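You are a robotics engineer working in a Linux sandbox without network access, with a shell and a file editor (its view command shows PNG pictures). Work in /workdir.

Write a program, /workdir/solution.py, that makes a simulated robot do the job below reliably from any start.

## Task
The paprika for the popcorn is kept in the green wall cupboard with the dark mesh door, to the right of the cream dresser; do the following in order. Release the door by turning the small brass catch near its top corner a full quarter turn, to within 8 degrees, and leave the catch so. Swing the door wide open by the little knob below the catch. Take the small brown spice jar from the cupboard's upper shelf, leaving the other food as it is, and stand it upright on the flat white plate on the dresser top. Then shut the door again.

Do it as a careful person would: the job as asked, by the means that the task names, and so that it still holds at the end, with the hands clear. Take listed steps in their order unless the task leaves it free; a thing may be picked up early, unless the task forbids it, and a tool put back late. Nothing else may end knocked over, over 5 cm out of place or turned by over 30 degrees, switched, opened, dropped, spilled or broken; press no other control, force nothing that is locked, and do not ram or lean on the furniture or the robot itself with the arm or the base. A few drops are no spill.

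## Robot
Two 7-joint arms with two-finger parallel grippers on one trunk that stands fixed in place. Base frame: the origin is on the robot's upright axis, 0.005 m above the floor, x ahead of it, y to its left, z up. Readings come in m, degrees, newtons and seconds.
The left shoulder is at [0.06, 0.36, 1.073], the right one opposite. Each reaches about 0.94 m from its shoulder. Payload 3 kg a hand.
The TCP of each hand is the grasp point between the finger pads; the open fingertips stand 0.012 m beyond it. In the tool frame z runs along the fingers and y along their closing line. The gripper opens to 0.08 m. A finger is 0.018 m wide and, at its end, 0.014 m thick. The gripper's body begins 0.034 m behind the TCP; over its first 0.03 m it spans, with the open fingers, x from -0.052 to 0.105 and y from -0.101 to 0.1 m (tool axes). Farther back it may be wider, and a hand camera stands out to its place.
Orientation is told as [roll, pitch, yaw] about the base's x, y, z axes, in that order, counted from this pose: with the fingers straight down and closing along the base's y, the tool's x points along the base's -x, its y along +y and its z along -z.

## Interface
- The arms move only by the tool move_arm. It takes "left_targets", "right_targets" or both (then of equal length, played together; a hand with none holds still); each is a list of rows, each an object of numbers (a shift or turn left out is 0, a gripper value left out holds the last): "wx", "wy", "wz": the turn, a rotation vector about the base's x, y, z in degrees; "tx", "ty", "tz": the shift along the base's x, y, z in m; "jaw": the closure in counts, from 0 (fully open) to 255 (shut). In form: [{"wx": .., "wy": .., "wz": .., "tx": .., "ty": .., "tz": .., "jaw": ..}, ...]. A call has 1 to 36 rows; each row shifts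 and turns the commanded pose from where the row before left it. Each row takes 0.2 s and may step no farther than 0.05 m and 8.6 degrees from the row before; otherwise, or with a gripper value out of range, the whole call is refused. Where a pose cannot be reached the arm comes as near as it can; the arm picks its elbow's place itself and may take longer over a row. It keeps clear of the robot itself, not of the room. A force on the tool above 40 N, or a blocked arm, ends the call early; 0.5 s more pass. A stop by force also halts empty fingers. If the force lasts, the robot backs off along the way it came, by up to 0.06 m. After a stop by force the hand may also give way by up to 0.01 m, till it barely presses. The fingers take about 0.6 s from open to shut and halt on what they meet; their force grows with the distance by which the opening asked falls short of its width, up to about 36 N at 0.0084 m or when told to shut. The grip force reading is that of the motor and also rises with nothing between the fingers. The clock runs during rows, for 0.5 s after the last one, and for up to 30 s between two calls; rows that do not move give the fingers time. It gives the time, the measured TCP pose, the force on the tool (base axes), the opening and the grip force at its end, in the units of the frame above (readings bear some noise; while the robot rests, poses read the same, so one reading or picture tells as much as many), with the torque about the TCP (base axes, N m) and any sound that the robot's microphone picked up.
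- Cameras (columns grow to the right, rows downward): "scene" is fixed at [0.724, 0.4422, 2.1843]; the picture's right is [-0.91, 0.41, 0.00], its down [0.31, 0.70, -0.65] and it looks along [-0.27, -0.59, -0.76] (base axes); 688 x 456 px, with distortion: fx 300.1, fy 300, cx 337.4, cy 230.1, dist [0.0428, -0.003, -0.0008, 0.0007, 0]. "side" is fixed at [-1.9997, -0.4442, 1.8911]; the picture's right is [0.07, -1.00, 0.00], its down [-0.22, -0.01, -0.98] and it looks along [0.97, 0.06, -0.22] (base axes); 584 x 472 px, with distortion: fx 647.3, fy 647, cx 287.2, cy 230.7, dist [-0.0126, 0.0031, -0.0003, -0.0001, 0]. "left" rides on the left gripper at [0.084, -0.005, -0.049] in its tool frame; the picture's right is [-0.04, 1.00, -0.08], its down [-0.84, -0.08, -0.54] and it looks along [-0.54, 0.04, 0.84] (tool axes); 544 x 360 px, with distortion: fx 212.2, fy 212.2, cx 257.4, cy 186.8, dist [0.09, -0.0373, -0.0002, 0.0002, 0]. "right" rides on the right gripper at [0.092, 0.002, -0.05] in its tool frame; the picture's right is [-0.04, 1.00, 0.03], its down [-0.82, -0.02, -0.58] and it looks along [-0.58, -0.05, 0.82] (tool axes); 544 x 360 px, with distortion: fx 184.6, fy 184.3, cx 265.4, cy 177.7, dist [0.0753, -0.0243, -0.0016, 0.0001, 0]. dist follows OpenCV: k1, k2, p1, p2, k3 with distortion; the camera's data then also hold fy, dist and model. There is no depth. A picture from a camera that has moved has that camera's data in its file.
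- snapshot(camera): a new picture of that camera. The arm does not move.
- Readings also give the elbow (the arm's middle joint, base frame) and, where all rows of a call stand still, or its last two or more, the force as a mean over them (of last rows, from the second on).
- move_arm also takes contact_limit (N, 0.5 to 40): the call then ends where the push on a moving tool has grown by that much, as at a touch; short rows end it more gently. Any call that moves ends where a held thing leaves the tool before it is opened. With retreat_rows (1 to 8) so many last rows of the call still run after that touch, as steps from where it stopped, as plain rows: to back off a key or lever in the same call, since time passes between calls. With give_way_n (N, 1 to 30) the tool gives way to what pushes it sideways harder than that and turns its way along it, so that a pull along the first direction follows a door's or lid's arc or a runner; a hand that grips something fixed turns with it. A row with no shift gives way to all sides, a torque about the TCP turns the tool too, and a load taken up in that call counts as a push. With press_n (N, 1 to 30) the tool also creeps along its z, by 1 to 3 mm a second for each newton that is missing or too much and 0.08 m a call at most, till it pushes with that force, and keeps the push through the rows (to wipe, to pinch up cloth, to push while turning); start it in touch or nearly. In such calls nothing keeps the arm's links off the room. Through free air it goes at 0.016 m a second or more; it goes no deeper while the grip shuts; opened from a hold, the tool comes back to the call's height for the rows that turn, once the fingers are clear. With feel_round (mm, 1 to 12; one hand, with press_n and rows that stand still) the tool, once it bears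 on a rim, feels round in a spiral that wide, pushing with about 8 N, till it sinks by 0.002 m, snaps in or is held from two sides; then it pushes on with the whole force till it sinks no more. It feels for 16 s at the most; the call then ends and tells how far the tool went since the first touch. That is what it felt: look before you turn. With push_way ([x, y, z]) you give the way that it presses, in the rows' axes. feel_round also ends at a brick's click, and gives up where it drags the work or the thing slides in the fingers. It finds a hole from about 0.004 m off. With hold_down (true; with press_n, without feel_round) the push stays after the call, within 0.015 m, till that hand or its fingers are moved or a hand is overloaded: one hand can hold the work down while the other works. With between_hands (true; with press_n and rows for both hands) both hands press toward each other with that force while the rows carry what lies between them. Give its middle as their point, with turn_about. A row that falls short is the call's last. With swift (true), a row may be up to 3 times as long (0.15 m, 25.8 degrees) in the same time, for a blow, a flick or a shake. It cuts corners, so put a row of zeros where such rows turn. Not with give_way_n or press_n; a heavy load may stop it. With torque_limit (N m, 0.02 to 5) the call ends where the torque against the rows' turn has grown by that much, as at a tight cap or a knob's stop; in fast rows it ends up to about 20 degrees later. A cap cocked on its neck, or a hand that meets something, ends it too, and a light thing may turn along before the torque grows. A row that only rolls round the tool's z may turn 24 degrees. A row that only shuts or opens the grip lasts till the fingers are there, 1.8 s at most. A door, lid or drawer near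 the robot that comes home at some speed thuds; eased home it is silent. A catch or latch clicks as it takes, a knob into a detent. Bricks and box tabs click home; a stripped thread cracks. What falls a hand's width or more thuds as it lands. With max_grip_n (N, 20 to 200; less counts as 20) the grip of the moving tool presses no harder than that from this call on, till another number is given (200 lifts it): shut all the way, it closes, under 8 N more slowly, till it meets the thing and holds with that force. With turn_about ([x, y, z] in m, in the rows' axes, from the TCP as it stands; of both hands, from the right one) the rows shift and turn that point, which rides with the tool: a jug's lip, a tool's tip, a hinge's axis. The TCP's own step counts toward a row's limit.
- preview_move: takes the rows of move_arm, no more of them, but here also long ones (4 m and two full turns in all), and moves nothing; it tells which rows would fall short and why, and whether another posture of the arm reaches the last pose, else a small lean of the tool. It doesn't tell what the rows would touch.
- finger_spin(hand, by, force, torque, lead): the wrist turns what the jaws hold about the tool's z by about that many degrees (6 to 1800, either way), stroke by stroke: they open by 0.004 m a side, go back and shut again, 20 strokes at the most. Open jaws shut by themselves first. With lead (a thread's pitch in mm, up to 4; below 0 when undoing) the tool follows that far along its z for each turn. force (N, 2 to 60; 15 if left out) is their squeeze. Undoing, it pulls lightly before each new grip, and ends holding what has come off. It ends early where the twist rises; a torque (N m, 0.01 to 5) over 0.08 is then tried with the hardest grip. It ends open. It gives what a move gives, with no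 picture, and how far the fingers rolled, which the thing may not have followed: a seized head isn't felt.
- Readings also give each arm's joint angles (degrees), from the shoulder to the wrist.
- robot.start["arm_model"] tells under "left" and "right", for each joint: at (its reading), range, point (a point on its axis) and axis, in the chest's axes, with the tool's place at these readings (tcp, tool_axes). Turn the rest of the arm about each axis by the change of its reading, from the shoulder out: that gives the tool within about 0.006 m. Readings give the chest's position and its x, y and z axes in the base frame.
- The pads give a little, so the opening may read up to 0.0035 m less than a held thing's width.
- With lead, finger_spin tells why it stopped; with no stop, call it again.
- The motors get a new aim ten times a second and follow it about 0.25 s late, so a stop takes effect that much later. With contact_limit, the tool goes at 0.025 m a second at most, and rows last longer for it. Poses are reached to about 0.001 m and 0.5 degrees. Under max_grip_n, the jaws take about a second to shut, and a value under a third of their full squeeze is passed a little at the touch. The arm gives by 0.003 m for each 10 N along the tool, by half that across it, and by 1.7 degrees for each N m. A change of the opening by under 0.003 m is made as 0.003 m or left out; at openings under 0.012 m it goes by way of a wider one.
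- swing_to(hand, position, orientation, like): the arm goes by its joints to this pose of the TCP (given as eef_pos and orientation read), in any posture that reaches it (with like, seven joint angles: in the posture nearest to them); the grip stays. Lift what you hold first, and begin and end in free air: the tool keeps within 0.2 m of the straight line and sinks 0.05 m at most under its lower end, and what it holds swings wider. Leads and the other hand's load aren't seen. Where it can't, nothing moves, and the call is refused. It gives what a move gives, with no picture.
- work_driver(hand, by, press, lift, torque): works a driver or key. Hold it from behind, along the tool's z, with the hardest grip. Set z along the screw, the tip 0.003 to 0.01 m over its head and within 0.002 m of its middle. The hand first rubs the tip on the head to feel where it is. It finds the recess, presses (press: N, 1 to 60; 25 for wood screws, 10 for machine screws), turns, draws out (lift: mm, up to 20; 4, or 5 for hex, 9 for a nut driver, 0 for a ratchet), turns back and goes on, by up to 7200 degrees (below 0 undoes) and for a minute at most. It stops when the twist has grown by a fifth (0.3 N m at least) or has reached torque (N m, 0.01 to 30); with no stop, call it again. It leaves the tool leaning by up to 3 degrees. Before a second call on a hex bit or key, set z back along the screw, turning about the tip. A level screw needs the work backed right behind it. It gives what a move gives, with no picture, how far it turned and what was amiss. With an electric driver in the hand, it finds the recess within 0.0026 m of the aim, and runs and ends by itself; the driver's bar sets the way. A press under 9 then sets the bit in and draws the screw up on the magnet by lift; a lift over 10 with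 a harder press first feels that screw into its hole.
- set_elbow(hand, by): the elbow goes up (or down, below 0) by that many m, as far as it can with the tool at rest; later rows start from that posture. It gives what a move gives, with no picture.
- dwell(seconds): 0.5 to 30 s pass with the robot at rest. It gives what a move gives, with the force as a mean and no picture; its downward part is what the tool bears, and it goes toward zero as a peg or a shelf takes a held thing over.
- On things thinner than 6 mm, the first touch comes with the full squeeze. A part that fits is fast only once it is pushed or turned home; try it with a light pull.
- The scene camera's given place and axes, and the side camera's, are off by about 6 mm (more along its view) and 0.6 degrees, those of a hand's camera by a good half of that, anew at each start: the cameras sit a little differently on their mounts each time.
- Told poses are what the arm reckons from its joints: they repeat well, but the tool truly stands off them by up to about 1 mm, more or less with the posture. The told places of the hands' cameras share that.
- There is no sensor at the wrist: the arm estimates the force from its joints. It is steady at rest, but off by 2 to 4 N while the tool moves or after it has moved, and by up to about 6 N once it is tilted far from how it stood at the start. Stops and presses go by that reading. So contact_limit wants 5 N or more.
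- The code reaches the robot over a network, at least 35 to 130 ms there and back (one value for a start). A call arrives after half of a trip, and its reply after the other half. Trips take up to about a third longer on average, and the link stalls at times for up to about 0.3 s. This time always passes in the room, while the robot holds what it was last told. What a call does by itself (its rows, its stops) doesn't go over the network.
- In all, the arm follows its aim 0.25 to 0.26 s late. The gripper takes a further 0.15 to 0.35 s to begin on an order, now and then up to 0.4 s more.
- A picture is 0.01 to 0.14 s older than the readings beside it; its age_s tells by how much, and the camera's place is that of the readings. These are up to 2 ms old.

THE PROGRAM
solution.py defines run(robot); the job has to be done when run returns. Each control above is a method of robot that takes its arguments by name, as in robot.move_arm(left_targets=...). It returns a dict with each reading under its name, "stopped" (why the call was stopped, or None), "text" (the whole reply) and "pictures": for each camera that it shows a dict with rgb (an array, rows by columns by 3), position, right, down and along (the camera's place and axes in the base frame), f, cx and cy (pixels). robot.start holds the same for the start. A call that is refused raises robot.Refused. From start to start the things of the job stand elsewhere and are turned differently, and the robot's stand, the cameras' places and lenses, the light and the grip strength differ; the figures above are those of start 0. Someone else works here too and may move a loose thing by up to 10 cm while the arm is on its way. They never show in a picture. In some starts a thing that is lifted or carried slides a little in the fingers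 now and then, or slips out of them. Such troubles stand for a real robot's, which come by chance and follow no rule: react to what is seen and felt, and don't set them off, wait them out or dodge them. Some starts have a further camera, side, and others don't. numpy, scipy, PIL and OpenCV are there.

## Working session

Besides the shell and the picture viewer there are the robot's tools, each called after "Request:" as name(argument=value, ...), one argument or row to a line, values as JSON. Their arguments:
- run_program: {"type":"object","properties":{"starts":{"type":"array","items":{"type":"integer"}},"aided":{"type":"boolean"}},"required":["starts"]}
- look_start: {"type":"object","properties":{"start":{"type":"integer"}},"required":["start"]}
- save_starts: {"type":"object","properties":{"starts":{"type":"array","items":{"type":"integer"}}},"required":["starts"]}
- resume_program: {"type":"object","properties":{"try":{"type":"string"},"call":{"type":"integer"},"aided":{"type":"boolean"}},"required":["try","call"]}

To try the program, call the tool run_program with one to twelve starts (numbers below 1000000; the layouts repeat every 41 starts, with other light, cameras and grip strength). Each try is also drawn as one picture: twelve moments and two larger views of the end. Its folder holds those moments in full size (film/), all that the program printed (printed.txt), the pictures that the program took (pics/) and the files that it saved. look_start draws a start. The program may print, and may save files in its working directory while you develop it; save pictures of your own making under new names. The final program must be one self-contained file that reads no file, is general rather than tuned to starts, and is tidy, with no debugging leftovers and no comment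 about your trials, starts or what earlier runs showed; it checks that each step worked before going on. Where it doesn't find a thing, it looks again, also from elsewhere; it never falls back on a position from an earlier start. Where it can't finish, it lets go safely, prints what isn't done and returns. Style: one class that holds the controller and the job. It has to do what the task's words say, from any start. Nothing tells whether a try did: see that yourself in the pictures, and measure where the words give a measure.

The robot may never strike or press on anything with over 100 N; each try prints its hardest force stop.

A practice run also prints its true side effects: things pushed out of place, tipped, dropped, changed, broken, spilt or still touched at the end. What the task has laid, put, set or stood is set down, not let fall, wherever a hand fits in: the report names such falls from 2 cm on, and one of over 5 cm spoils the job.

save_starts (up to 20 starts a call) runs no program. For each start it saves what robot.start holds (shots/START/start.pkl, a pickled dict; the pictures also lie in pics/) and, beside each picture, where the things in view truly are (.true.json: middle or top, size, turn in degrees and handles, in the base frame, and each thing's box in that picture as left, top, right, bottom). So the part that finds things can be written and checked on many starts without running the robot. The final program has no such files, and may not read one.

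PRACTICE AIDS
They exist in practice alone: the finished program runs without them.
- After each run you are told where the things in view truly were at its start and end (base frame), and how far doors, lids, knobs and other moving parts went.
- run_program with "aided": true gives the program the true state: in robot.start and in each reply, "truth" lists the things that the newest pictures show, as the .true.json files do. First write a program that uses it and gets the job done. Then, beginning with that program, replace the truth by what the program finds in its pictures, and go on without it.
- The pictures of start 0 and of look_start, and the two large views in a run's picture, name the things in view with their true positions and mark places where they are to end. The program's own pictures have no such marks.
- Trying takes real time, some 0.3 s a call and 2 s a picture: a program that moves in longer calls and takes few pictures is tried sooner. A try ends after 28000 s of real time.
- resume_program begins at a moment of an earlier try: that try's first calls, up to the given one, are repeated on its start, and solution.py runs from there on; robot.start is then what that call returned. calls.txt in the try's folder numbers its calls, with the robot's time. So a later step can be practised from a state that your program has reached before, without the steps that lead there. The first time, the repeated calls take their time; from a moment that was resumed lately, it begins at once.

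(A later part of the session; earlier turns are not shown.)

```bash
cd /workdir && cat src/c_ctrl.py src/d_route.py src/z_run.py
```

```text
class PaprikaJob:
    """The controller of the right arm, its perception and the steps of the job."""

    def __init__(self, robot):
        self.robot = robot
        self.rng = np.random.default_rng(0)
        self.low, self.high = np.radians(robot.start["arm_model"]["right"]["range"]).T
        self.reading = robot.start
        self.aim = self.pose()
        chains = [chain_of_balls(*capsule) for _, *capsule in BULK]
        self.balls = np.vstack(chains)
        self.ball_frame = np.repeat([capsule[0] for capsule in BULK], [len(c) for c in chains])
        near, far = np.meshgrid(self.ball_frame, self.ball_frame, indexing="ij")
        may_meet = (near <= 1) & (far >= 5) | (near <= 4) & (far == 7)
        self.ball_pairs = np.where(may_meet, self.balls[:, 3] + self.balls[:, 3:], -np.inf)
        self.hinge = self.axes = None      # the cupboard frame, once found
        self.door_views = []               # the views of the shut door that it is fitted to
        self.door = 0.0                    # the door's opening angle
        self.food = None                   # for each cell of the shelf, how far the other food is
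        self.jar = None                    # (x, y, radius, height) while the jar stands on the shelf
        self.jar_size = None               # (radius, height) of the jar, once gripped
        self.room = ROOM_BOXES             # the space to keep out of, with the jar once that is set down
        self.grasp = None                  # the posture in which the hand took the jar
        self.dead_ends = np.zeros((0, 3))  # the shoulder's angles in grasps that no way led to
        self.held = None                   # (foot, axis) of the held jar, tool frame
        self.load = np.zeros((0, 4))       # balls round the held jar, tool frame
        picture, (position, rotation) = robot.start["pictures"]["right"], self.pose()
        self.camera = ((picture["position"] - position) @ rotation,
                       rotation.T @ np.column_stack([picture["right"], picture["down"], picture["along"]]))
        self.mount = np.zeros(6)           # the camera's shift and turn from where it is told to be
        self.scene_error = np.zeros(3)     # how far off the scene camera sees the plate

    # ---------------------------------------------------------------- readings and moves

    def pose(self, hand="right"):
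        rotation = Rotation.from_euler("xyz", self.reading[hand + "_orientation"], degrees=True)
        return np.array(self.reading[hand + "_eef_pos"]), rotation.as_matrix() @ FINGERS_DOWN

    def joints(self):
        return np.radians(self.reading["right_joint angles"])

    def gap(self):
        return self.reading["right_finger_gap"]

    def note(self, reading):
        """Keep a reply's readings, and pass on any mishap that it tells of."""
        self.reading = reading
        for line in reading["text"].splitlines():
            if any(words in line for words in MISHAPS):
                print(f"At {reading['time_s']:.0f} s: {line}")

    def play(self, poses, step=0.03, degrees=6.0, **options):
        """Move the tool straight from pose to pose. Tells whether it got to the last one."""
        rows = []
        for position, rotation in poses:
            shift, twist = position - self.aim[0], np.degrees(turn_between(self.aim[1], rotation))
            count = int(max(np.linalg.norm(shift) / step, np.linalg.norm(twist) / degrees)) + 1
            values = (np.r_[shift, twist] / count).tolist()
            rows += [dict(zip(("tx", "ty", "tz", "wx", "wy", "wz"), values))] * count
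            self.aim = position, rotation
        for first in range(0, len(rows), 36):
            self.note(self.robot.move_arm(right_targets=rows[first:first + 36], **options))
            if self.reading["stopped"]:
                break
        position, rotation = self.pose()
        arrived = (not self.reading["stopped"] and np.linalg.norm(position - self.aim[0]) < 0.012
                   and np.linalg.norm(turn_between(rotation, self.aim[1])) < 0.1)
        if not arrived:
            self.aim = position, rotation
        return arrived

    def shift(self, by, step=0.02, **options):
        return self.play([(self.aim[0] + by, self.aim[1])], step, **options)

    def set_gap(self, gap):
        jaw = int(round(255 * (1 - np.clip(gap / 0.08, 0, 1))))
        self.note(self.robot.move_arm(right_targets=[{"jaw": jaw}, {"tx": 0}, {"tx": 0}]))

    def set_elbow_like(self, q, needed):
        """Swing the elbow towards its place in this posture, as far as it has the room. Tells whether it went freely.

        The height asked for is that of a whole step, or the elbow might reach it the long way round.
        """
        swing, pose = [self.joints()], tool_poses(self.joints())
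        for _ in range(20):
            (idle,), (lift,), _ = self_motion(swing[-1])
            rest = idle @ (q - swing[-1])
            (stepped,), _ = self.solve(swing[-1] + idle * np.sign(rest) * ELBOW_STEP, *pose, 3)
            if abs(rest) < 0.52 * ELBOW_STEP or abs(lift) < LEAST_LIFT or self.clearance(stepped)[0] < needed:
                break
            swing.append(stepped)
        if len(swing) == 1:
            return True
        rises = np.diff(arm_frames(swing)[0][:, 3, 2])
        by = rises.sum() + np.sign(rises[-1]) * max(0, ELBOW_SLACK - abs(rises[-1]) / 2)
        self.note(self.robot.set_elbow(hand="right", by=float(by)))
        self.aim = self.pose()
        return not self.reading["stopped"]

    # ---------------------------------------------------------------- the arm's model

    def to_base(self, points):
        return self.hinge + np.asarray(points) @ self.axes.T

    def to_cupboard(self, points):
        return (points - self.hinge) @ self.axes

    def solve(self, q, position, rotation, rounds):
        """Least-motion inverse kinematics, as the arm itself follows rows. Gives (q, reached)."""
        q = np.atleast_2d(q)
        for left in range(rounds, -1, -1):
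            origins, axes = arm_frames(q)
            error = np.c_[position - origins[:, 7], turn_between(axes[:, 7], rotation)]
            if left:
                slope = jacobian(origins, axes)
                across = slope.transpose(0, 2, 1)
                change = (across @ np.linalg.solve(slope @ across + 1e-4 * np.eye(6), error[..., None]))[..., 0]
                change /= np.maximum(1, np.abs(change).max(1, keepdims=True) / 0.4)
                q = np.clip(q + change, self.low, self.high)
        return q, np.linalg.norm(error, axis=1) < 1e-3

    def postures(self, positions, rotations, seeds):
        """Many postures for each of some tool poses. Gives them and each one's pose number."""
        positions = np.broadcast_to(positions, (len(rotations), 3))
        which = np.repeat(np.arange(len(positions)), seeds)
        q = self.rng.uniform(self.low, self.high, (len(which), 7))
        q[::seeds] = self.joints()
        q, reached = self.solve(q, positions[which], rotations[which], 25)
        return q[reached], which[reached]

    def bulk(self, q, working=False):
        """Centres (postures, balls, 3) and radii of the balls that fill the arm, its fingers and their load."""
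        origins, axes = arm_frames(q)
        finger = FINGER + [0, self.gap() / 2, 0, 0]
        carried = np.zeros((0, 4)) if working else np.vstack([finger, finger * [1, -1, 1, 1], self.load])
        balls = np.vstack([self.balls, carried])
        frame = np.r_[self.ball_frame, np.full(len(carried), 7)]
        return origins[:, frame] + np.einsum("nsij,sj->nsi", axes[:, frame], balls[:, :3]), balls[:, 3]

    def from_case(self, points, radii):
        """How far the arm's balls are from the cupboard and its contents.

        In there the hand is placed more exactly than the links, so its distances count double.
        """
        nearest = box_distance(points, CASE_BOXES) - radii
        if self.food is not None:
            inside = np.clip(points[..., :2], SHELF_GRID[0, -1], SHELF_GRID[-1, 0])
            aside = ndimage.map_coordinates(self.food, np.abs(inside).transpose(2, 0, 1) / SHELF_CELL, order=1)
            aside += np.linalg.norm(points[..., :2] - inside, axis=-1)
            above = points[..., 2] - SHELF_TOP - FOOD_RADIUS
            nearest = np.minimum(nearest, np.hypot(aside, above) - FOOD_RADIUS - radii)
            nearest[:, np.sum(self.ball_frame < 7):] *= 2
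        if self.jar is not None:
            nearest = np.minimum(nearest, 4 * (cylinder_distance(points, self.jar) - radii))
        return nearest

    def distances(self, q, door=None, working=False):
        """How far each part of the arm is from all that it must not touch, for each posture.

        While working, the fingers and the fittings that they take are left out.
        """
        q = np.atleast_2d(q)
        points, radii = self.bulk(q, working)
        nearest = box_distance(points, ROBOT_BOXES) - radii
        if self.hinge is None:
            nearest = np.minimum(nearest, box_distance(points, UNSEEN_BOXES) - radii)
        else:
            local = self.to_cupboard(points)
            on_door = local @ turn("z", self.door if door is None else door)
            parts = [(local, self.room), (on_door, DOOR_BOX)]
            if not working:
                parts += [(local, CATCH_BOX), (on_door, KNOB_BOX)]
            outside = np.min([box_distance(*part) for part in parts], 0) - radii
            nearest = np.min([nearest, outside, self.from_case(local, radii)], 0)
        upper, lower = np.flatnonzero(self.ball_frame <= 4)[::2], np.flatnonzero(self.ball_frame >= 5)
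        a, b = points[:, upper], points[:, lower]
        apart = np.sqrt(np.abs((a * a).sum(2)[:, :, None] + (b * b).sum(2)[:, None] - 2 * a @ b.transpose(0, 2, 1)))
        itself = (apart - self.ball_pairs[np.ix_(upper, lower)]).min((1, 2))
        limits = 0.4 * np.minimum(q - self.low, self.high - q)
        stretch = 0.4 * (q[:, 3] - np.radians(35))
        upright = np.ones(len(q)) if self.held is None else 0.3 * (tool_poses(q)[1][:, 2] @ self.held[1] - 0.7)
        return np.c_[nearest, itself, limits, stretch, upright]

    def strain(self, q):
        """A cost for joints near their limits, where the arm shifts its elbow by itself."""
        return 0.15 * (np.maximum(0, 0.45 - np.minimum(q - self.low, self.high - q)) ** 2).sum(1)

    def clearance(self, q, **state):
        q = np.atleast_2d(q)
        return np.concatenate([self.distances(q[k:k + 200], **state).min(1) for k in range(0, len(q), 200)] + [[]])

    def trace(self, q, poses, states, floor=0.0):
        """Follow tool poses from many postures at once.

        Gives the least clearance so far at each pose, (poses, postures), and the last postures.
        """
        q, worst, history = q.copy(), np.full(len(q), np.inf), []
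        for (position, rotation), state in zip(poses, states):
            live = np.flatnonzero(worst > floor)
            if len(live):
                moved, reached = self.solve(q[live], np.broadcast_to(position, (len(q), 3))[live],
                                            np.broadcast_to(rotation, (len(q), 3, 3))[live], 4)
                reached &= np.abs(moved - q[live]).max(1) < 0.35
                worst[live] = np.minimum(worst[live], np.where(reached, self.clearance(moved, **state), -1))
                q[live] = moved
            history.append(worst.copy())
        return np.array(history), q

    def rehearse(self, move, low, high, rounds, enough=0.04):
        """Breed the free choices of a move, and its postures, for the most room all along it.

        move(choices) gives the tool poses and the state at each. Gives the best choices, their
        postures at the first and the last pose, and the least clearance up to each pose.
        """
        choices = self.rng.uniform(low, high, (800, len(low)))
        q, which = self.postures(*move(choices)[0][0], 4)
        choices, kept = choices[which], None
        if not len(q):
            return choices, q, q, np.zeros((0, 1))
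        for generation in range(rounds):
            room, last = self.trace(q, *move(choices), -0.02)
            pool = choices, q, last, room.T
            if kept:
                pool = [np.concatenate(pair) for pair in zip(kept, pool)]
            score = np.clip(pool[3], -0.02, enough + 0.01)
            best = np.argsort(-score[:, -1] - 0.3 * score.mean(1))[:40]
            kept = [part[best] for part in pool]
            if not len(best) or kept[3][:, -1].min() > enough:
                break
            first, second, third = self.rng.integers(len(best), size=(3, 300))
            spread = self.rng.uniform(0.1, 1, (300, 1)) * 0.93 ** generation
            jitter = self.rng.normal(0, 0.1, (300, len(low))) * np.subtract(high, low)
            choices = np.clip(kept[0][first] + spread * (jitter + kept[0][second] - kept[0][third]), low, high)
            q, reached = self.solve(self.rng.normal(kept[1][first], 0.3 * spread), *move(choices)[0][0], 10)
            choices, q = np.vstack([kept[0][0], choices[reached]]), np.vstack([kept[1][0], q[reached]])
        return kept

    # ---------------------------------------------------------------- ways through free air
    # A way is an array of rows: seven joint angles, then 1 where the step to them is made
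    # by set_elbow and 0 where it is made by the least joint motion, as move_arm makes it.

    def steer(self, starts, ends, needed, steps=70):
        """Head from each start for its end until something is too near. Gives ways and arrivals."""
        q, count = starts.copy(), len(starts)
        ways, length = np.zeros((count, steps, 8)), np.zeros(count, int)
        arrived, by_elbow, live = np.zeros(count, bool), np.zeros(count, bool), np.arange(count)
        for step in range(steps):
            idle, lift, mobility = self_motion(q[live])
            rest = ends[live] - q[live]
            along = (idle * rest).sum(1)
            across = np.linalg.norm(rest - along[:, None] * idle, axis=1)
            arrived[live] = (across < 0.01) & (np.abs(along) < 0.05)
            elbow = (by_elbow[live] | (across < 0.04)) & (np.abs(lift) > 0.05)
            elbow &= np.abs(along) > np.where(by_elbow[live], 0.01, 0.05)
            change = np.zeros_like(rest)
            for halfway in (False, True):
                if halfway:
                    idle = self_motion(q[live] + change / 2)[0]
                part = (idle * rest).sum(1, keepdims=True) * idle
                change = np.where(elbow[:, None], part, rest - part)
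                change /= np.maximum(1, np.maximum(sweep(change) / 0.03, np.abs(change).max(1) / 0.1))[:, None]
            moved = q[live] + change
            going = ~arrived[live] & (elbow | (across > 0.01)) & ((mobility > 0.025) | (step < 2))
            going[going] = self.clearance(moved[going]) > needed(moved[going])
            by_elbow[live] = elbow
            live = live[going]
            if not len(live):
                break
            q[live], length[live] = moved[going], step + 1
            ways[live, step] = np.c_[q[live], by_elbow[live]]
        return [way[:n] for way, n in zip(ways, length)], arrived

    @staticmethod
    def effort(way):
        """The cost of a way up to each of its rows."""
        steps = np.diff(way, axis=0)
        return np.r_[0, np.cumsum(sweep(steps[:, :7]) + 0.05 * np.abs(steps[:, 7]))]

    def scatter(self, seeds):
        """Free postures round some seeds, half of them with the upper arm about upright."""
        q = np.clip(self.rng.normal(np.tile(seeds, (5, 1)), [1.5, .7, 1.5, .7, .5, .5, .5]), self.low, self.high)
        q[::2, 1] *= self.rng.uniform(-0.3, 0.2, len(q[::2]))
        return np.vstack([q[self.clearance(q) > 0.015], seeds])[:len(seeds)]

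    def find_way(self, goals):
        """A way from here to one of the goals, by two random trees. Gives (way, goal number) or None.

        The margin that the way keeps shrinks for as long as none is found.
        """
        start = self.joints()
        ends = np.vstack([start, goals])
        at_ends = self.clearance(ends) - 0.004

        def needed(q):
            past_door = np.minimum(1, 0.4 + 1.2 * np.abs(q[:, 1])) if self.door > 45 else 1
            return np.minimum(margin * past_door, (at_ends + 0.12 * sweep(q[:, None] - ends)).min(1))

        def extend(tree, targets, steps):
            tips = np.array([way[-1, :7] for way in tree])
            nearest = np.linalg.norm(targets[:, None] - tips, axis=2).argmin(1)
            ways, arrived = self.steer(tips[nearest], targets, needed, steps)
            whole = [np.vstack([tree[k], way]) for k, way in zip(nearest, ways)]
            for way, added in zip(whole, ways):
                tree.extend(way[:len(way) - cut] for cut in range(1, len(added), 6))
            return whole, arrived

        trees = [np.r_[start, 0][None]], [np.r_[goal, 0][None] for goal in goals]
        side, branches = 1, list(trees[1])
        for margin in np.geomspace(0.05, 0.018, 300):
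            met, arrived = extend(trees[1 - side], np.array([way[-1, :7] for way in branches]), 70)
            if arrived.any():
                break
            side = 1 - side
            seeds = np.array([trees[side][k][-1, :7] for k in self.rng.integers(len(trees[side]), size=32)])
            branches, _ = extend(trees[side], self.scatter(seeds), 30)
        else:
            return None
        joined = []
        for k in np.flatnonzero(arrived):
            out, back = (met[k], branches[k]) if side else (branches[k], met[k])
            joined.append((np.vstack([out, np.c_[back[-2::-1, :7], back[:0:-1, 7]]]), back[0, :7]))
        way, goal = min(joined, key=lambda pair: self.effort(pair[0])[-1])
        return self.shorten(way, needed), int(sweep(goals - goal).argmin())

    def shorten(self, way, needed):
        for _ in range(10):
            effort = self.effort(way)
            first, last = np.sort(self.rng.integers(len(way), size=(2, 40)), axis=0)
            worth = effort[last] - effort[first] > sweep(way[last, :7] - way[first, :7]) + 0.15
            if not worth.any():
                break
            first, last = first[worth], last[worth]
            cuts, arrived = self.steer(way[first, :7], way[last, :7], needed)
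            options = [np.vstack([way[:first[k] + 1], cuts[k], way[last[k] + 1:]]) for k in np.flatnonzero(arrived)]
            best = min(options, key=lambda option: self.effort(option)[-1], default=way)
            if self.effort(best)[-1] < effort[-1] - 0.08:
                way = best
        return way

    def row_room(self, poses):
        """The least clearance that the arm, as it really stands, would have along these tool poses."""
        return self.trace(self.joints()[None], poses, [{}] * len(poses), -1)[0][-1, 0]

    def follow(self, way):
        """Move along a way. Gives up, with the arm at rest, where the real posture would come too near.

        The posture strays most by a singularity, so it is checked just after each one too.
        """
        singular = self_motion(way[:, :7])[2] < 0.05
        breaks = np.flatnonzero((way[1:-1, 7] != way[2:, 7]) | singular[:-2] & ~singular[1:-1]) + 1
        for stretch in np.split(way[1:], breaks):
            for piece in np.array_split(stretch, len(stretch) // 16 + 1) if len(stretch) else []:
                planned = min(self.clearance(np.vstack([self.joints(), piece[:, :7]])).min(), 0.04)
                needed, poses = min(0.6 * planned, planned - 0.004), list(zip(*tool_poses(piece[:, :7])))
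                self.aim = self.pose()
                if piece[0, 7]:
                    moved = self.set_elbow_like(piece[-1, :7], needed)
                else:
                    moved = self.row_room(poses) > needed and self.play(poses, 0.045, 8.0)
                if not moved:
                    return False
        return True

    def travel(self, goals):
        """Take the arm through free air to one of these postures. Gives that one's number."""
        patience = 12
        while patience > 0 and len(goals):
            found = self.find_way(goals)
            patience -= 1 if found else 3
            if found and self.follow(found[0]):
                origins, _ = arm_frames([goals[found[1]], self.joints()])
                if np.abs(origins[0] - origins[1]).max() < 0.015 and sweep(goals[found[1]] - self.joints()) < 0.07:
                    return found[1]
        raise RuntimeError("the arm found no free way")

    def best_postures(self, q, clearance, enough, count=40):
        """Numbers of the postures with the most room, those that need the least travel first."""
        room = np.minimum(clearance, enough)
        good = np.flatnonzero((room > 0.004) & (room > 0.8 * room.max(initial=0)))
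        return good[np.argsort(sweep(q[good] - self.joints()))[:count]]

    def go_to(self, position, rotation):
        """Take the tool through free air to a pose. Tells whether any posture reaches it."""
        q, _ = self.postures(position[None], rotation[None], 300)
        room = self.clearance(q)
        best = self.best_postures(q, room, 0.05)
        if not len(best):
            return False
        self.aim = start, heading = self.pose()
        twist = turn_between(heading, rotation)
        parts = np.linspace(0, 1, int(np.linalg.norm(position - start) / 0.02 + np.linalg.norm(twist) / 0.1) + 2)
        line = [(start + t * (position - start), Rotation.from_rotvec(t * twist).as_matrix() @ heading) for t in parts]
        straight = self.trace(self.joints()[None], line, [{}] * len(line))[0][:, 0]
        if straight[-1] < max(0.85 * min(0.045, straight[0], room[best].min()), 0.004):
            self.travel(q[best])
        return self.play([(position, rotation)])


def run(robot):
    PaprikaJob(robot).run()
```

```bash
cd /workdir && cat q40.py; cat off.py; cat pv.py; cat src/x_log.py src/x_dev.py src/x_t6.py; head -40 runs/054_start46/calls.txt | cut -c1-200
```

```text
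from pv import *
np.set_printoptions(precision=3,suppress=True,linewidth=200)
j=job('runs/054_start46');fs=sorted(glob.glob('runs/054_start46/pics/*_right.png'))[1:]
vs=[pic(j,f) for f in fs[:2]];p,sc=j.spot_door(vs[0]);j.hinge,j.axes=p[:3],turn('z',p[3]);j.fit_cupboard(vs[:1]);print(j.fit_cupboard(vs),err(j));j.door_views=vs
for f in fs[2:9]:
    v=pic(j,f);a0=j.door_angle(v);n=len(j.door_views)
    if f[-13:-10] not in('051','070'): v=j.refit_cupboard(v)
    print(f[-13:-10],np.round(a0,2),len(j.door_views)-n,err(j),np.round(j.door_angle(v),2))
import solution as M, numpy as np, pickle, glob, time, sys, re
from solution import *
from dev import cup
class Replay:
    def __init__(s,i): s.start=pickle.load(open(f'shots/{i%41}/start.pkl','rb'))
    def snapshot(s,camera): return dict(pictures={camera:s.pic})
def job(run):
    i=int(run.split('start')[1].strip('/'));j=M.PaprikaJob(Replay(i));j.true=cup(i%41);j.run_=run;return j
def files(j,tags): return sorted(glob.glob(f'{j.run_}/snap*[{tags}].pkl'))
def view(j,f,hand='right'):
    d=pickle.load(open(f,'rb'));j.robot.pic=d['pic'];j.reading=d['s'];j.aim=j.pose();v=j.look(hand);v['truth']=d['truth'];v['file']=f;return v
def locate(j,fs):
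    vs=[view(j,f) for f in fs];p,sc=j.spot_door(vs[0]);j.hinge,j.axes,j.mount=p[:3],turn('z',p[3]),np.zeros(6);j.sc=sc
    j.fit_cupboard(vs[:1]);return j.fit_cupboard(vs)
def err(j):
    h,C=j.true;return np.r_[(j.hinge-h)@C*1000,(j.to_base(CATCH)-h-C@CATCH)@C*1000].round(1)
import os
def ready(run):
    j=job(run);f=run+'/cal.npy'
    if not os.path.exists(f):
        locate(j,files(j,'V')+files(j,'A')[:2]+files(j,'C'));np.save(f,np.r_[j.hinge,j.axes.ravel(),j.mount])
    x=np.load(f);j.hinge,j.axes,j.mount=x[:3],x[3:12].reshape(3,3),x[12:];return j
def thing(v,name): return next((t for t in v['truth'] or [] if t['name']==name),None)
def gam(v,sc=1): return cv2.resize((255*(v['rgb'][:,:,::-1]/255.)**.65).astype(np.uint8),None,fx=sc,fy=sc,interpolation=cv2.INTER_CUBIC)
def state(f):
    run=f.rsplit('/',1)[0];j=job(run);d=pickle.load(open(f,'rb'));j.__dict__.update(d['state']);j.reading=d['s'];j.aim=j.pose();j.truth=d['truth'];return j
from off import *
import json
def pic(j,f):
    d=json.load(open(f[:-4]+'.json'));d['rgb']=cv2.imread(f)[:,:,::-1];j.robot.pic=d;v=j.look('right');v.pop('hand');return v


import pickle, time
np.set_printoptions(precision=4, suppress=True, linewidth=220)
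class Spy:
    def __init__(s, robot):
        s.r = robot; s.start = robot.start; s.Refused = robot.Refused; s.n = 0; s.log = []; s.truth = {t['name']: t for t in robot.start.get('truth', [])}; s.all = robot.start.get('truth')
    def __getattr__(s, name):
        def call(**k):
            d = {a: (len(b) if 'targets' in a else np.round(b).tolist() if a == 'like' else b) for a, b in k.items() if a not in ('hand', 'position', 'orientation')}
            try: a = getattr(s.r, name)(**k)
            except s.Refused as e:
                print('  REFUSED', name, d, e); raise
            s.n += 1
            if 'time_s' in a: s.log.append((name, k, {x: y for x, y in a.items() if x.startswith(('right','time','stop'))})); pickle.dump(s.log, open('log.pkl', 'wb'))
            if a.get('truth'): s.truth.update({t['name']: t for t in a['truth']}); s.all = a['truth']
            tr = [s.truth.get(n, {}).get('now') for n in ('meat safe catch', 'meat safe door')] if s.truth else ''
            if 'time_s' in a:
                extra = [l for l in a['text'].split('\n') if not l.startswith(('left', 'right', 'chest', 'time_s'))]
                print(f"  {s.n} {name[:5]} {list(d.values())} t{a['time_s']} p{a['right_eef_pos']} q{np.round(a['right_joint angles']).astype(int).tolist()} F{a['right_wrist_force']} T{a['right_wrist_torque']} g{a['right_finger_gap']}".replace(', ', ',').replace('.0,', ','), tr, *extra)
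            elif name != 'snapshot': print('  ', s.n, name, a['text'])
            return a
        return call

class Dev(PaprikaJob):
    n=0
    def look(s,camera='right'):
        import sys
        v=super().look(camera);names=[];f=sys._getframe(1)
        while f: names.append(f.f_code.co_name);f=f.f_back
        tags=dict(find_cupboard='V',see_catch='C',stroke_door='A',survey_shelf='S',see_jar='J',see_held_jar='H',find_plate='P',leave_jar='E',withdraw='W')
        tag=next((tags[n] for n in names if n in tags),'X')
        pic={k:x for k,x in v.items() if k not in('log','hand','axes','told')};pic['rgb']=v['rgb'].astype(np.uint8);pic['position']=v['told'][0]
        pickle.dump(dict(pic=pic,cam=camera,s={k:x for k,x in s.reading.items() if k!='pictures'},truth=s.robot.all,state={k:getattr(s,k) for k in('hinge','axes','mount','door','jar','held','jar_size','food')}),open(f'snap{s.n:02d}{tag}.pkl','wb'));s.n+=1
        if tag in'JH' and s.robot.truth: t=s.robot.truth['spice jar'];print('true jar',s.to_cupboard(np.array(t['centre'])),(np.array(t['centre'])-s.pose()[0])@s.pose()[1],t.get('tilt'))
        return v
def logged(name,show):
    f=getattr(PaprikaJob,name)
    def g(s,*a,**k):
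        r=f(s,*a,**k);print(name,show(s,r));return r
    setattr(Dev,name,g)
for n_,f_ in dict(spot_door=lambda s,r:r[1].round(2),fit_cupboard=lambda s,r:f'{r:.2f} {s.hinge} {s.mount*1000}',catch_angle=lambda s,r:np.round(r,2),door_angle=lambda s,r:f'{np.round(r,2)} {s.door:.1f}',
    spot_jar=lambda s,r:r,fit_jar=lambda s,r:np.r_[r],spot_plate=lambda s,r:f'{r[1]:.2f} {r[0]}',fit_held_jar=lambda s,r:f'{r[2]:.2f} foot {r[0]-s.held[0]} swing {np.degrees(np.arccos(r[1]@s.held[1])):.0f}',
    plan_way_in=lambda s,r:f'{s.clearance(r).min():.4f} {tool_poses(r[-1])[1][0,2]}',find_way=lambda s,r:r and s.effort(r[0])[-1].round(1)).items(): logged(n_,f_)
def run(robot):
    Dev(Spy(robot)).run();print('cpu',time.process_time());print(' '*2500)
1 1.8 s move_arm
2 7.0 s move_arm
3 7.1 s snapshot
4 11.4 s move_arm
5 13.8 s move_arm
6 14.6 s move_arm
7 14.8 s snapshot
8 17.0 s move_arm
9 21.6 s move_arm
10 24.9 s move_arm
11 28.5 s move_arm
12 28.6 s snapshot
13 31.6 s move_arm
14 33.4 s move_arm
15 39.4 s move_arm
16 42.3 s move_arm
17 43.5 s move_arm
18 43.5 s snapshot
19 45.6 s move_arm
20 54.7 s move_arm
21 58.2 s move_arm
22 61.0 s move_arm
23 64.2 s move_arm
24 67.0 s move_arm
25 69.6 s move_arm
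26 70.7 s set_elbow
27 73.2 s move_arm
28 73.3 s snapshot
29 78.6 s move_arm
30 81.6 s move_arm
31 84.6 s move_arm
32 85.6 s set_elbow
33 90.4 s move_arm
34 91.4 s set_elbow
35 95.0 s move_arm
36 95.8 s move_arm
37 95.9 s snapshot
38 98.0 s move_arm
39 106.3 s move_arm
40 109.8 s move_arm
```

```bash
cd /workdir && cat solution.py; ls runs/054_start46; ls runs/054_start46/pics | head -60 | tr '\n' ' '
```

```text
def run(robot):
    b=robot.start;print({k:v for k,v in b.items() if k.startswith(('right_','stop'))},[l for l in b['text'].split('\n') if not l.startswith(('left_','right_','chest','time'))])
calls.txt
film
film.png
pics
printed.txt
solution.py
000_left.json 000_left.png 000_right.json 000_right.png 000_scene.json 000_scene.png 000_side.json 000_side.png 004_right.json 004_right.png 009_right.json 009_right.png 016_right.json 016_right.png 023_right.json 023_right.png 038_right.json 038_right.png 051_right.json 051_right.png 062_right.json 062_right.png 070_right.json 070_right.png 080_right.json 080_right.png 092_right.json 092_right.png 103_right.json 103_right.png 115_right.json 115_right.png 125_right.json 125_right.png 136_right.json 136_right.png 144_right.json 144_right.png 152_right.json 152_right.png 159_right.json 159_right.png 161_right.json 161_right.png 166_right.json 166_right.png 168_right.json 168_right.png 173_right.json 173_right.png 178_right.json 178_right.png 181_right.json 181_right.png 189_right.json 189_right.png 191_right.json 191_right.png 
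```

Request:
resume_program(
  try="054_start46",
  call=20,
)

```text
start 46: the program ran to its end; ended at 55 s after 0 calls; force stops 0; side effects: none; picture: runs/057_start46/film.png
truly, at the start (base frame, m): meat safe catch middle [0.693, -0.77, 1.491], turned to -0.0 degrees (shut 0.0, open 90.0); meat safe door middle [0.499, -0.804, 1.41], turned to 0.0 degrees (shut 0.0, open 105.0); spice jar middle [0.472, -0.929, 1.46], turned 107.0 degrees; enamel plate middle [0.634, 0.036, 0.861], turned -85.0 degrees; grater crank middle [0.656, 0.488, 0.938], turned to 0.0 degrees (shut 0.0, open 360.0); lard pot middle [0.906, 0.549, 1.428], turned -86.0 degrees; lard pot lid middle [0.906, 0.549, 1.444], turned -86.0 degrees; sunflower oil bottle middle [0.934, 0.426, 1.547], turned -86.0 degrees; sandwich press lid middle [-0.027, -0.822, 0.934], turned to -0.0 degrees (shut 0.0, open 100.0)
truly, at the end (base frame, m): meat safe catch middle [0.708, -0.769, 1.506], turned to 89.6 degrees (shut 0.0, open 90.0); meat safe door middle [0.499, -0.804, 1.41], turned to 0.0 degrees (shut 0.0, open 105.0); spice jar middle [0.472, -0.929, 1.46], turned 107.0 degrees; enamel plate middle [0.634, 0.036, 0.861], turned -85.0 degrees; enamel mug middle [0.958, -0.243, 1.431], turned -124.0 degrees; enamel mug middle [0.916, -0.091, 1.431], turned -136.0 degrees; cake candle drawer middle [0.959, -0.264, 1.307], slid to 0.0 (shut 0.0, open 0.122); honey jar middle [1.015, -0.202, 1.725], turned -132.0 degrees; toothpick drawer middle [0.952, -0.151, 1.307], slid to 0.0 (shut 0.0, open 0.122); honey jar middle [1.02, -0.306, 1.725], turned -149.0 degrees; mate gourd middle [1.007, -0.088, 1.72], turned -73.0 degrees; enamel mug middle [0.907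, 0.043, 1.431], turned -136.0 degrees; egg cup drawer middle [0.966, -0.377, 1.307], slid to 0.0 (shut 0.0, open 0.122); grater crank middle [0.656, 0.488, 0.938], turned to 0.0 degrees (shut 0.0, open 360.0); lard pot middle [0.906, 0.549, 1.428], turned -86.0 degrees; piping drawer middle [0.944, -0.039, 1.307], slid to 0.0 (shut 0.0, open 0.122)
truly, parts that move: meat safe catch turns from 0 (shut) to 90 (open) degrees: -0 at the start, -0 to 89.6 on the way, 89.6 at the end; meat safe door turns from 0 (shut) to 105 (open) degrees: 0 at the start, 0 to 0 on the way, 0 at the end; grater crank turns from 0 (shut) to 360 (open) degrees: 0 at the start, 0 to 0 on the way, 0 at the end; sandwich press lid turns from 0 (shut) to 100 (open) degrees: -0 at the start, -0 to -0 on the way, -0 at the end; tea ball drawer slides from 0 (shut) to 122 (open) mm: 0 at the start, 0 to 0 on the way, 0 at the end; napkin ring drawer slides from 0 (shut) to 122 (open) mm: 0 at the start, 0 to 0 on the way, 0 at the end; calendar weekday dial turns from 0 (shut) to 270 (open) degrees: 229.8 at the start, 229.8 to 229.8 on the way, 229.8 at the end; cake candle drawer slides from 0 (shut) to 122 (open) mm: 0 at the start, 0 to 0 on the way, 0 at the end
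{'stopped': None, 'right_eef_pos': [0.6874, -0.2361, 1.5537], 'right_orientation': [-87.7, 48.0, 53.0], 'right_wrist_force': [2.4, -1.4, -0.6], 'right_wrist_torque': [-0.09, -0.03, 0.08], 'right_finger_gap': 0.0548, 'right_gripper_force': 0.0, 'right_joint angles': [-33.7, 2.9, 60.7, 77.7, -86.0, 66.0, -60.6], 'right_elbow': [0.147, -0.331, 1.387]} ["right joints allow a turn about the tool's z of: [170.0, -140.0]"]
```

Request:
resume_program(
  try="054_start46",
  call=28,
)

```text
start 46: the program ran to its end; ended at 73 s after 0 calls; force stops 0; side effects: none; picture: runs/058_start46/film.png
truly, at the start (base frame, m): meat safe catch middle [0.693, -0.77, 1.491], turned to -0.0 degrees (shut 0.0, open 90.0); meat safe door middle [0.499, -0.804, 1.41], turned to 0.0 degrees (shut 0.0, open 105.0); spice jar middle [0.472, -0.929, 1.46], turned 107.0 degrees; enamel plate middle [0.634, 0.036, 0.861], turned -85.0 degrees; grater crank middle [0.656, 0.488, 0.938], turned to 0.0 degrees (shut 0.0, open 360.0); lard pot middle [0.906, 0.549, 1.428], turned -86.0 degrees; lard pot lid middle [0.906, 0.549, 1.444], turned -86.0 degrees; sunflower oil bottle middle [0.934, 0.426, 1.547], turned -86.0 degrees; sandwich press lid middle [-0.027, -0.822, 0.934], turned to -0.0 degrees (shut 0.0, open 100.0)
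truly, at the end (base frame, m): meat safe catch middle [0.708, -0.769, 1.506], turned to 89.6 degrees (shut 0.0, open 90.0); meat safe door middle [0.499, -0.804, 1.41], turned to 0.0 degrees (shut 0.0, open 105.0); spice jar middle [0.472, -0.929, 1.46], turned 107.0 degrees; enamel plate middle [0.634, 0.036, 0.861], turned -85.0 degrees; dry salami middle [0.613, -0.873, 1.44], turned 157.0 degrees; ham sandwich middle [0.62, -0.912, 1.224]; dry salami middle [0.607, -0.961, 1.44], turned 175.0 degrees; cheese wheel middle [0.455, -0.991, 1.245], turned -133.0 degrees; dry salami middle [0.602, -1.042, 1.44], turned 169.0 degrees; tea ball drawer middle [0.981, -0.602, 1.307], slid to 0.0 (shut 0.0, open 0.122); grater crank middle [0.656, 0.488, 0.938], turned to 0.0 degrees (shut 0.0, open 360.0); napkin ring drawer middle [0.973, -0.489, 1.307], slid to 0.0 (shut 0.0, open 0.122); lard pot middle [0.906, 0.549, 1.428], turned -86.0 degrees; lard pot lid middle [0.906, 0.549, 1.444], turned -86.0 degrees; dial scale pan middle [0.791, -0.455, 1.049], slid to 0.0 (shut 0.0, open 0.03); sunflower oil bottle middle [0.934, 0.426, 1.547], turned -86.0 degrees
truly, parts that move: meat safe catch turns from 0 (shut) to 90 (open) degrees: -0 at the start, -0 to 89.6 on the way, 89.6 at the end; meat safe door turns from 0 (shut) to 105 (open) degrees: 0 at the start, 0 to 0 on the way, 0 at the end; grater crank turns from 0 (shut) to 360 (open) degrees: 0 at the start, 0 to 0 on the way, 0 at the end; sandwich press lid turns from 0 (shut) to 100 (open) degrees: -0 at the start, -0 to -0 on the way, -0 at the end; tea ball drawer slides from 0 (shut) to 122 (open) mm: 0 at the start, 0 to 0 on the way, 0 at the end; napkin ring drawer slides from 0 (shut) to 122 (open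) mm: 0 at the start, 0 to 0 on the way, 0 at the end; calendar weekday dial turns from 0 (shut) to 270 (open) degrees: 229.8 at the start, 229.8 to 229.8 on the way, 229.8 at the end; cake candle drawer slides from 0 (shut) to 122 (open) mm: 0 at the start, 0 to 0 on the way, 0 at the end
{'stopped': None, 'right_eef_pos': [0.6497, -0.7215, 1.3249], 'right_orientation': [56.6, -43.3, -132.9], 'right_wrist_force': [0.0, 1.7, 0.7], 'right_wrist_torque': [-0.13, -0.11, 0.17], 'right_finger_gap': 0.0548, 'right_gripper_force': 0.0, 'right_joint angles': [-131.4, -52.0, 79.2, 103.3, 31.6, 25.2, 62.5], 'right_elbow': [0.2792, -0.2342, 1.28]} ['taken']
```

Request:
resume_program(
  try="054_start46",
  call=37,
)

```text
start 46: the program ran to its end; ended at 96 s after 0 calls; force stops 0; side effects: none; picture: runs/059_start46/film.png
truly, at the start (base frame, m): meat safe catch middle [0.693, -0.77, 1.491], turned to -0.0 degrees (shut 0.0, open 90.0); meat safe door middle [0.499, -0.804, 1.41], turned to 0.0 degrees (shut 0.0, open 105.0); spice jar middle [0.472, -0.929, 1.46], turned 107.0 degrees; enamel plate middle [0.634, 0.036, 0.861], turned -85.0 degrees; grater crank middle [0.656, 0.488, 0.938], turned to 0.0 degrees (shut 0.0, open 360.0); lard pot middle [0.906, 0.549, 1.428], turned -86.0 degrees; lard pot lid middle [0.906, 0.549, 1.444], turned -86.0 degrees; sunflower oil bottle middle [0.934, 0.426, 1.547], turned -86.0 degrees; sandwich press lid middle [-0.027, -0.822, 0.934], turned to -0.0 degrees (shut 0.0, open 100.0)
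truly, at the end (base frame, m): meat safe catch middle [0.708, -0.769, 1.506], turned to 89.6 degrees (shut 0.0, open 90.0); meat safe door middle [0.499, -0.804, 1.41], turned to 0.0 degrees (shut 0.0, open 105.0); spice jar middle [0.472, -0.929, 1.46], turned 107.0 degrees; enamel plate middle [0.634, 0.036, 0.861], turned -85.0 degrees; grater crank middle [0.656, 0.488, 0.938], turned to 0.0 degrees (shut 0.0, open 360.0); lard pot middle [0.906, 0.549, 1.428], turned -86.0 degrees; lard pot lid middle [0.906, 0.549, 1.444], turned -86.0 degrees; sunflower oil bottle middle [0.934, 0.426, 1.547], turned -86.0 degrees
truly, parts that move: meat safe catch turns from 0 (shut) to 90 (open) degrees: -0 at the start, -0 to 89.6 on the way, 89.6 at the end; meat safe door turns from 0 (shut) to 105 (open) degrees: 0 at the start, 0 to 0 on the way, 0 at the end; grater crank turns from 0 (shut) to 360 (open) degrees: 0 at the start, 0 to 0 on the way, 0 at the end; sandwich press lid turns from 0 (shut) to 100 (open) degrees: -0 at the start, -0 to -0 on the way, -0 at the end; dial scale pan slides from 0 (shut) to 30 (open) mm: 0 at the start, 0 to 0 on the way, 0 at the end; egg cup drawer slides from 0 (shut) to 122 (open) mm: 0 at the start, 0 to 0 on the way, 0 at the end; cake candle drawer slides from 0 (shut) to 122 (open) mm: 0 at the start, 0 to 0 on the way, 0 at the end
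{'stopped': None, 'right_eef_pos': [0.4742, -0.3199, 1.3712], 'right_orientation': [170.8, 69.4, -85.0], 'right_wrist_force': [0.4, 1.2, 1.3], 'right_wrist_torque': [-0.03, -0.09, 0.12], 'right_finger_gap': 0.0548, 'right_gripper_force': 0.0, 'right_joint angles': [-30.7, -38.8, 51.7, 133.3, -81.5, 86.5, -76.5], 'right_elbow': [-0.0428, -0.2232, 1.351]} ['taken']
```

```bash
cd /workdir && export OMP_NUM_THREADS=1 OPENBLAS_NUM_THREADS=1 && cat runs/054_start46/printed.txt; cat sn.py; cat dev.py; cat mont.py
```

```text
Not done: open the door (the door stays at 4 degrees).
Not done: the steps after that one.
import sys,pickle,glob,numpy as np,cv2
from mont import mont
cols,w=int(sys.argv[1]),int(sys.argv[2]);fs=sum([sorted(glob.glob('runs/'+a)) for a in sys.argv[3:]],[])
mont([(255*(pickle.load(open(f,'rb'))['pic']['rgb'][:,:,::-1]/255.)**.7).astype(np.uint8) for f in fs],cols,'v/a.png',w,[f[5:-4].replace('start','').replace('snap','') for f in fs])
import numpy as np, cv2, pickle, json, glob
from scipy.spatial.transform import Rotation as Rot
from kin import project
from mont import mont
np.set_printoptions(precision=4,suppress=True,linewidth=200)
def cup_from(things):
    t={x['name']:x for x in things};h=np.array(t['meat safe door']['pivot']);v=np.array(t['meat safe catch']['pivot'])-h
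    yaw=np.arctan2(v[1],v[0])-np.arctan2(-0.0205,0.407);return h,Rot.from_euler('z',yaw).as_matrix()
def cup(i): return cup_from(json.load(open(f'shots/{i}/pics/000_scene.true.json'))['things'])
def load(f):
    p=json.load(open(f[:-4]+'.json'));p['rgb']=cv2.imread(f)[:,:,::-1].copy()
    for k in('position','right','down','along','dist'):p[k]=np.array(p[k],float)
    return p
def local(p,h,C):
    p=dict(p);p['position']=C.T@(p['position']-h)
    for k in('right','down','along'):p[k]=C.T@p[k]
    return p
def rect(p,axis,val,a,b,res,tick,gam=.7):
    A=np.arange(a[0],a[1],res);B=np.arange(b[1],b[0],-res);AA,BB=np.meshgrid(A,B)
    P=np.insert(np.c_[AA.ravel(),BB.ravel()],axis,val,axis=1);uv,z=project(p,P)
    d=P-p['position'];uv[z/np.linalg.norm(d,axis=1)<.42]=-1
    uv=uv.reshape(*AA.shape,2).astype(np.float32)
    im=cv2.remap(np.ascontiguousarray(p['rgb'][:,:,::-1]),uv[...,0],uv[...,1],cv2.INTER_CUBIC);im=(255*(im/255.)**gam).astype(np.uint8);o=im.copy()
    for t in np.arange(np.ceil(a[0]/tick),a[1]/tick)*tick:
        u=int(round((t-a[0])/res));cv2.line(o,(u,0),(u,9999),(255,255,0),1)
    for t in np.arange(np.ceil(b[0]/tick),b[1]/tick)*tick:
        v=int(round((b[1]-t)/res));cv2.line(o,(0,v),(9999,v),(255,255,0),1)
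    im=cv2.addWeighted(im,.8,o,.2,0)
    for t in np.arange(np.ceil(a[0]/tick),a[1]/tick)*tick: cv2.putText(im,f'{t*100:.0f}',(int((t-a[0])/res)+1,10),0,.35,(0,255,255))
    for t in np.arange(np.ceil(b[0]/tick),b[1]/tick)*tick: cv2.putText(im,f'{t*100:.0f}',(1,int((b[1]-t)/res)-1),0,.35,(0,255,255))
    return im
def ray(p,uv):
    K=np.array([[p['f'],0,p['cx']],[0,p['fy'],p['cy']],[0,0,1.]])
    x=cv2.undistortPointsIter(np.array(uv,float).reshape(-1,1,2),K,np.array(p['dist'],float),None,None,(3,50,1e-9)).reshape(-1,2)
    d=x[:,:1]*p['right']+x[:,1:]*p['down']+p['along'];return d/np.linalg.norm(d,axis=1,keepdims=True)
def tri(obs):
    A=np.zeros((3,3));b=np.zeros(3)
    for p,uv in obs:
        d=ray(p,uv)[0];M=np.eye(3)-np.outer(d,d);A+=M;b+=M@p['position']
    return np.linalg.solve(A,b)
def wire(im,p,lo,hi,col=(0,255,0),sc=1,T=None):
    import itertools
    for ax in range(3):
        for c in itertools.product((0,1),repeat=2):
            P=np.zeros((24,3));o=[k for k in range(3) if k!=ax]
            P[:,ax]=np.linspace(lo[ax],hi[ax],24)
            for k,ci in zip(o,c):P[:,k]=(lo,hi)[ci][k]
            if T is not None:P=T(P)
            uv,z=project(p,P);ok=z/np.linalg.norm(P-p['position'],axis=1)>.45
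            for k in range(23):
                if ok[k] and ok[k+1]: cv2.line(im,tuple(int(v*16) for v in (uv[k]+.5)*sc-.5),tuple(int(v*16) for v in (uv[k+1]+.5)*sc-.5),col,1,cv2.LINE_AA,4)
def big(p,sc=2,gam=.7): return cv2.resize((255*(p['rgb'][:,:,::-1]/255.)**gam).astype(np.uint8),None,fx=sc,fy=sc,interpolation=cv2.INTER_CUBIC)
import sys,cv2,numpy as np,glob,pickle
def mont(ims,cols,out,w=None,labels=None):
    w=w or ims[0].shape[1];h=int(w*ims[0].shape[0]/ims[0].shape[1])
    ims=[cv2.resize(np.ascontiguousarray(i),(w,h),interpolation=cv2.INTER_CUBIC if w>i.shape[1] else cv2.INTER_AREA) for i in ims]
    if labels:
        for i,l in zip(ims,labels): cv2.putText(i,str(l),(3,14),0,.5,(0,255,255),1)
    while len(ims)%cols: ims.append(ims[0]*0)
    cv2.imwrite(out,np.vstack([np.hstack(ims[k:k+cols]) for k in range(0,len(ims),cols)]))
if __name__=='__main__':
    fs=sys.argv[3:]
    mont([cv2.imread(f) for f in fs],int(sys.argv[1]),'v/a.png',int(sys.argv[2]),[f.split('/')[1][:16]+' '+f.split('/')[-1][:-4] for f in fs])
```

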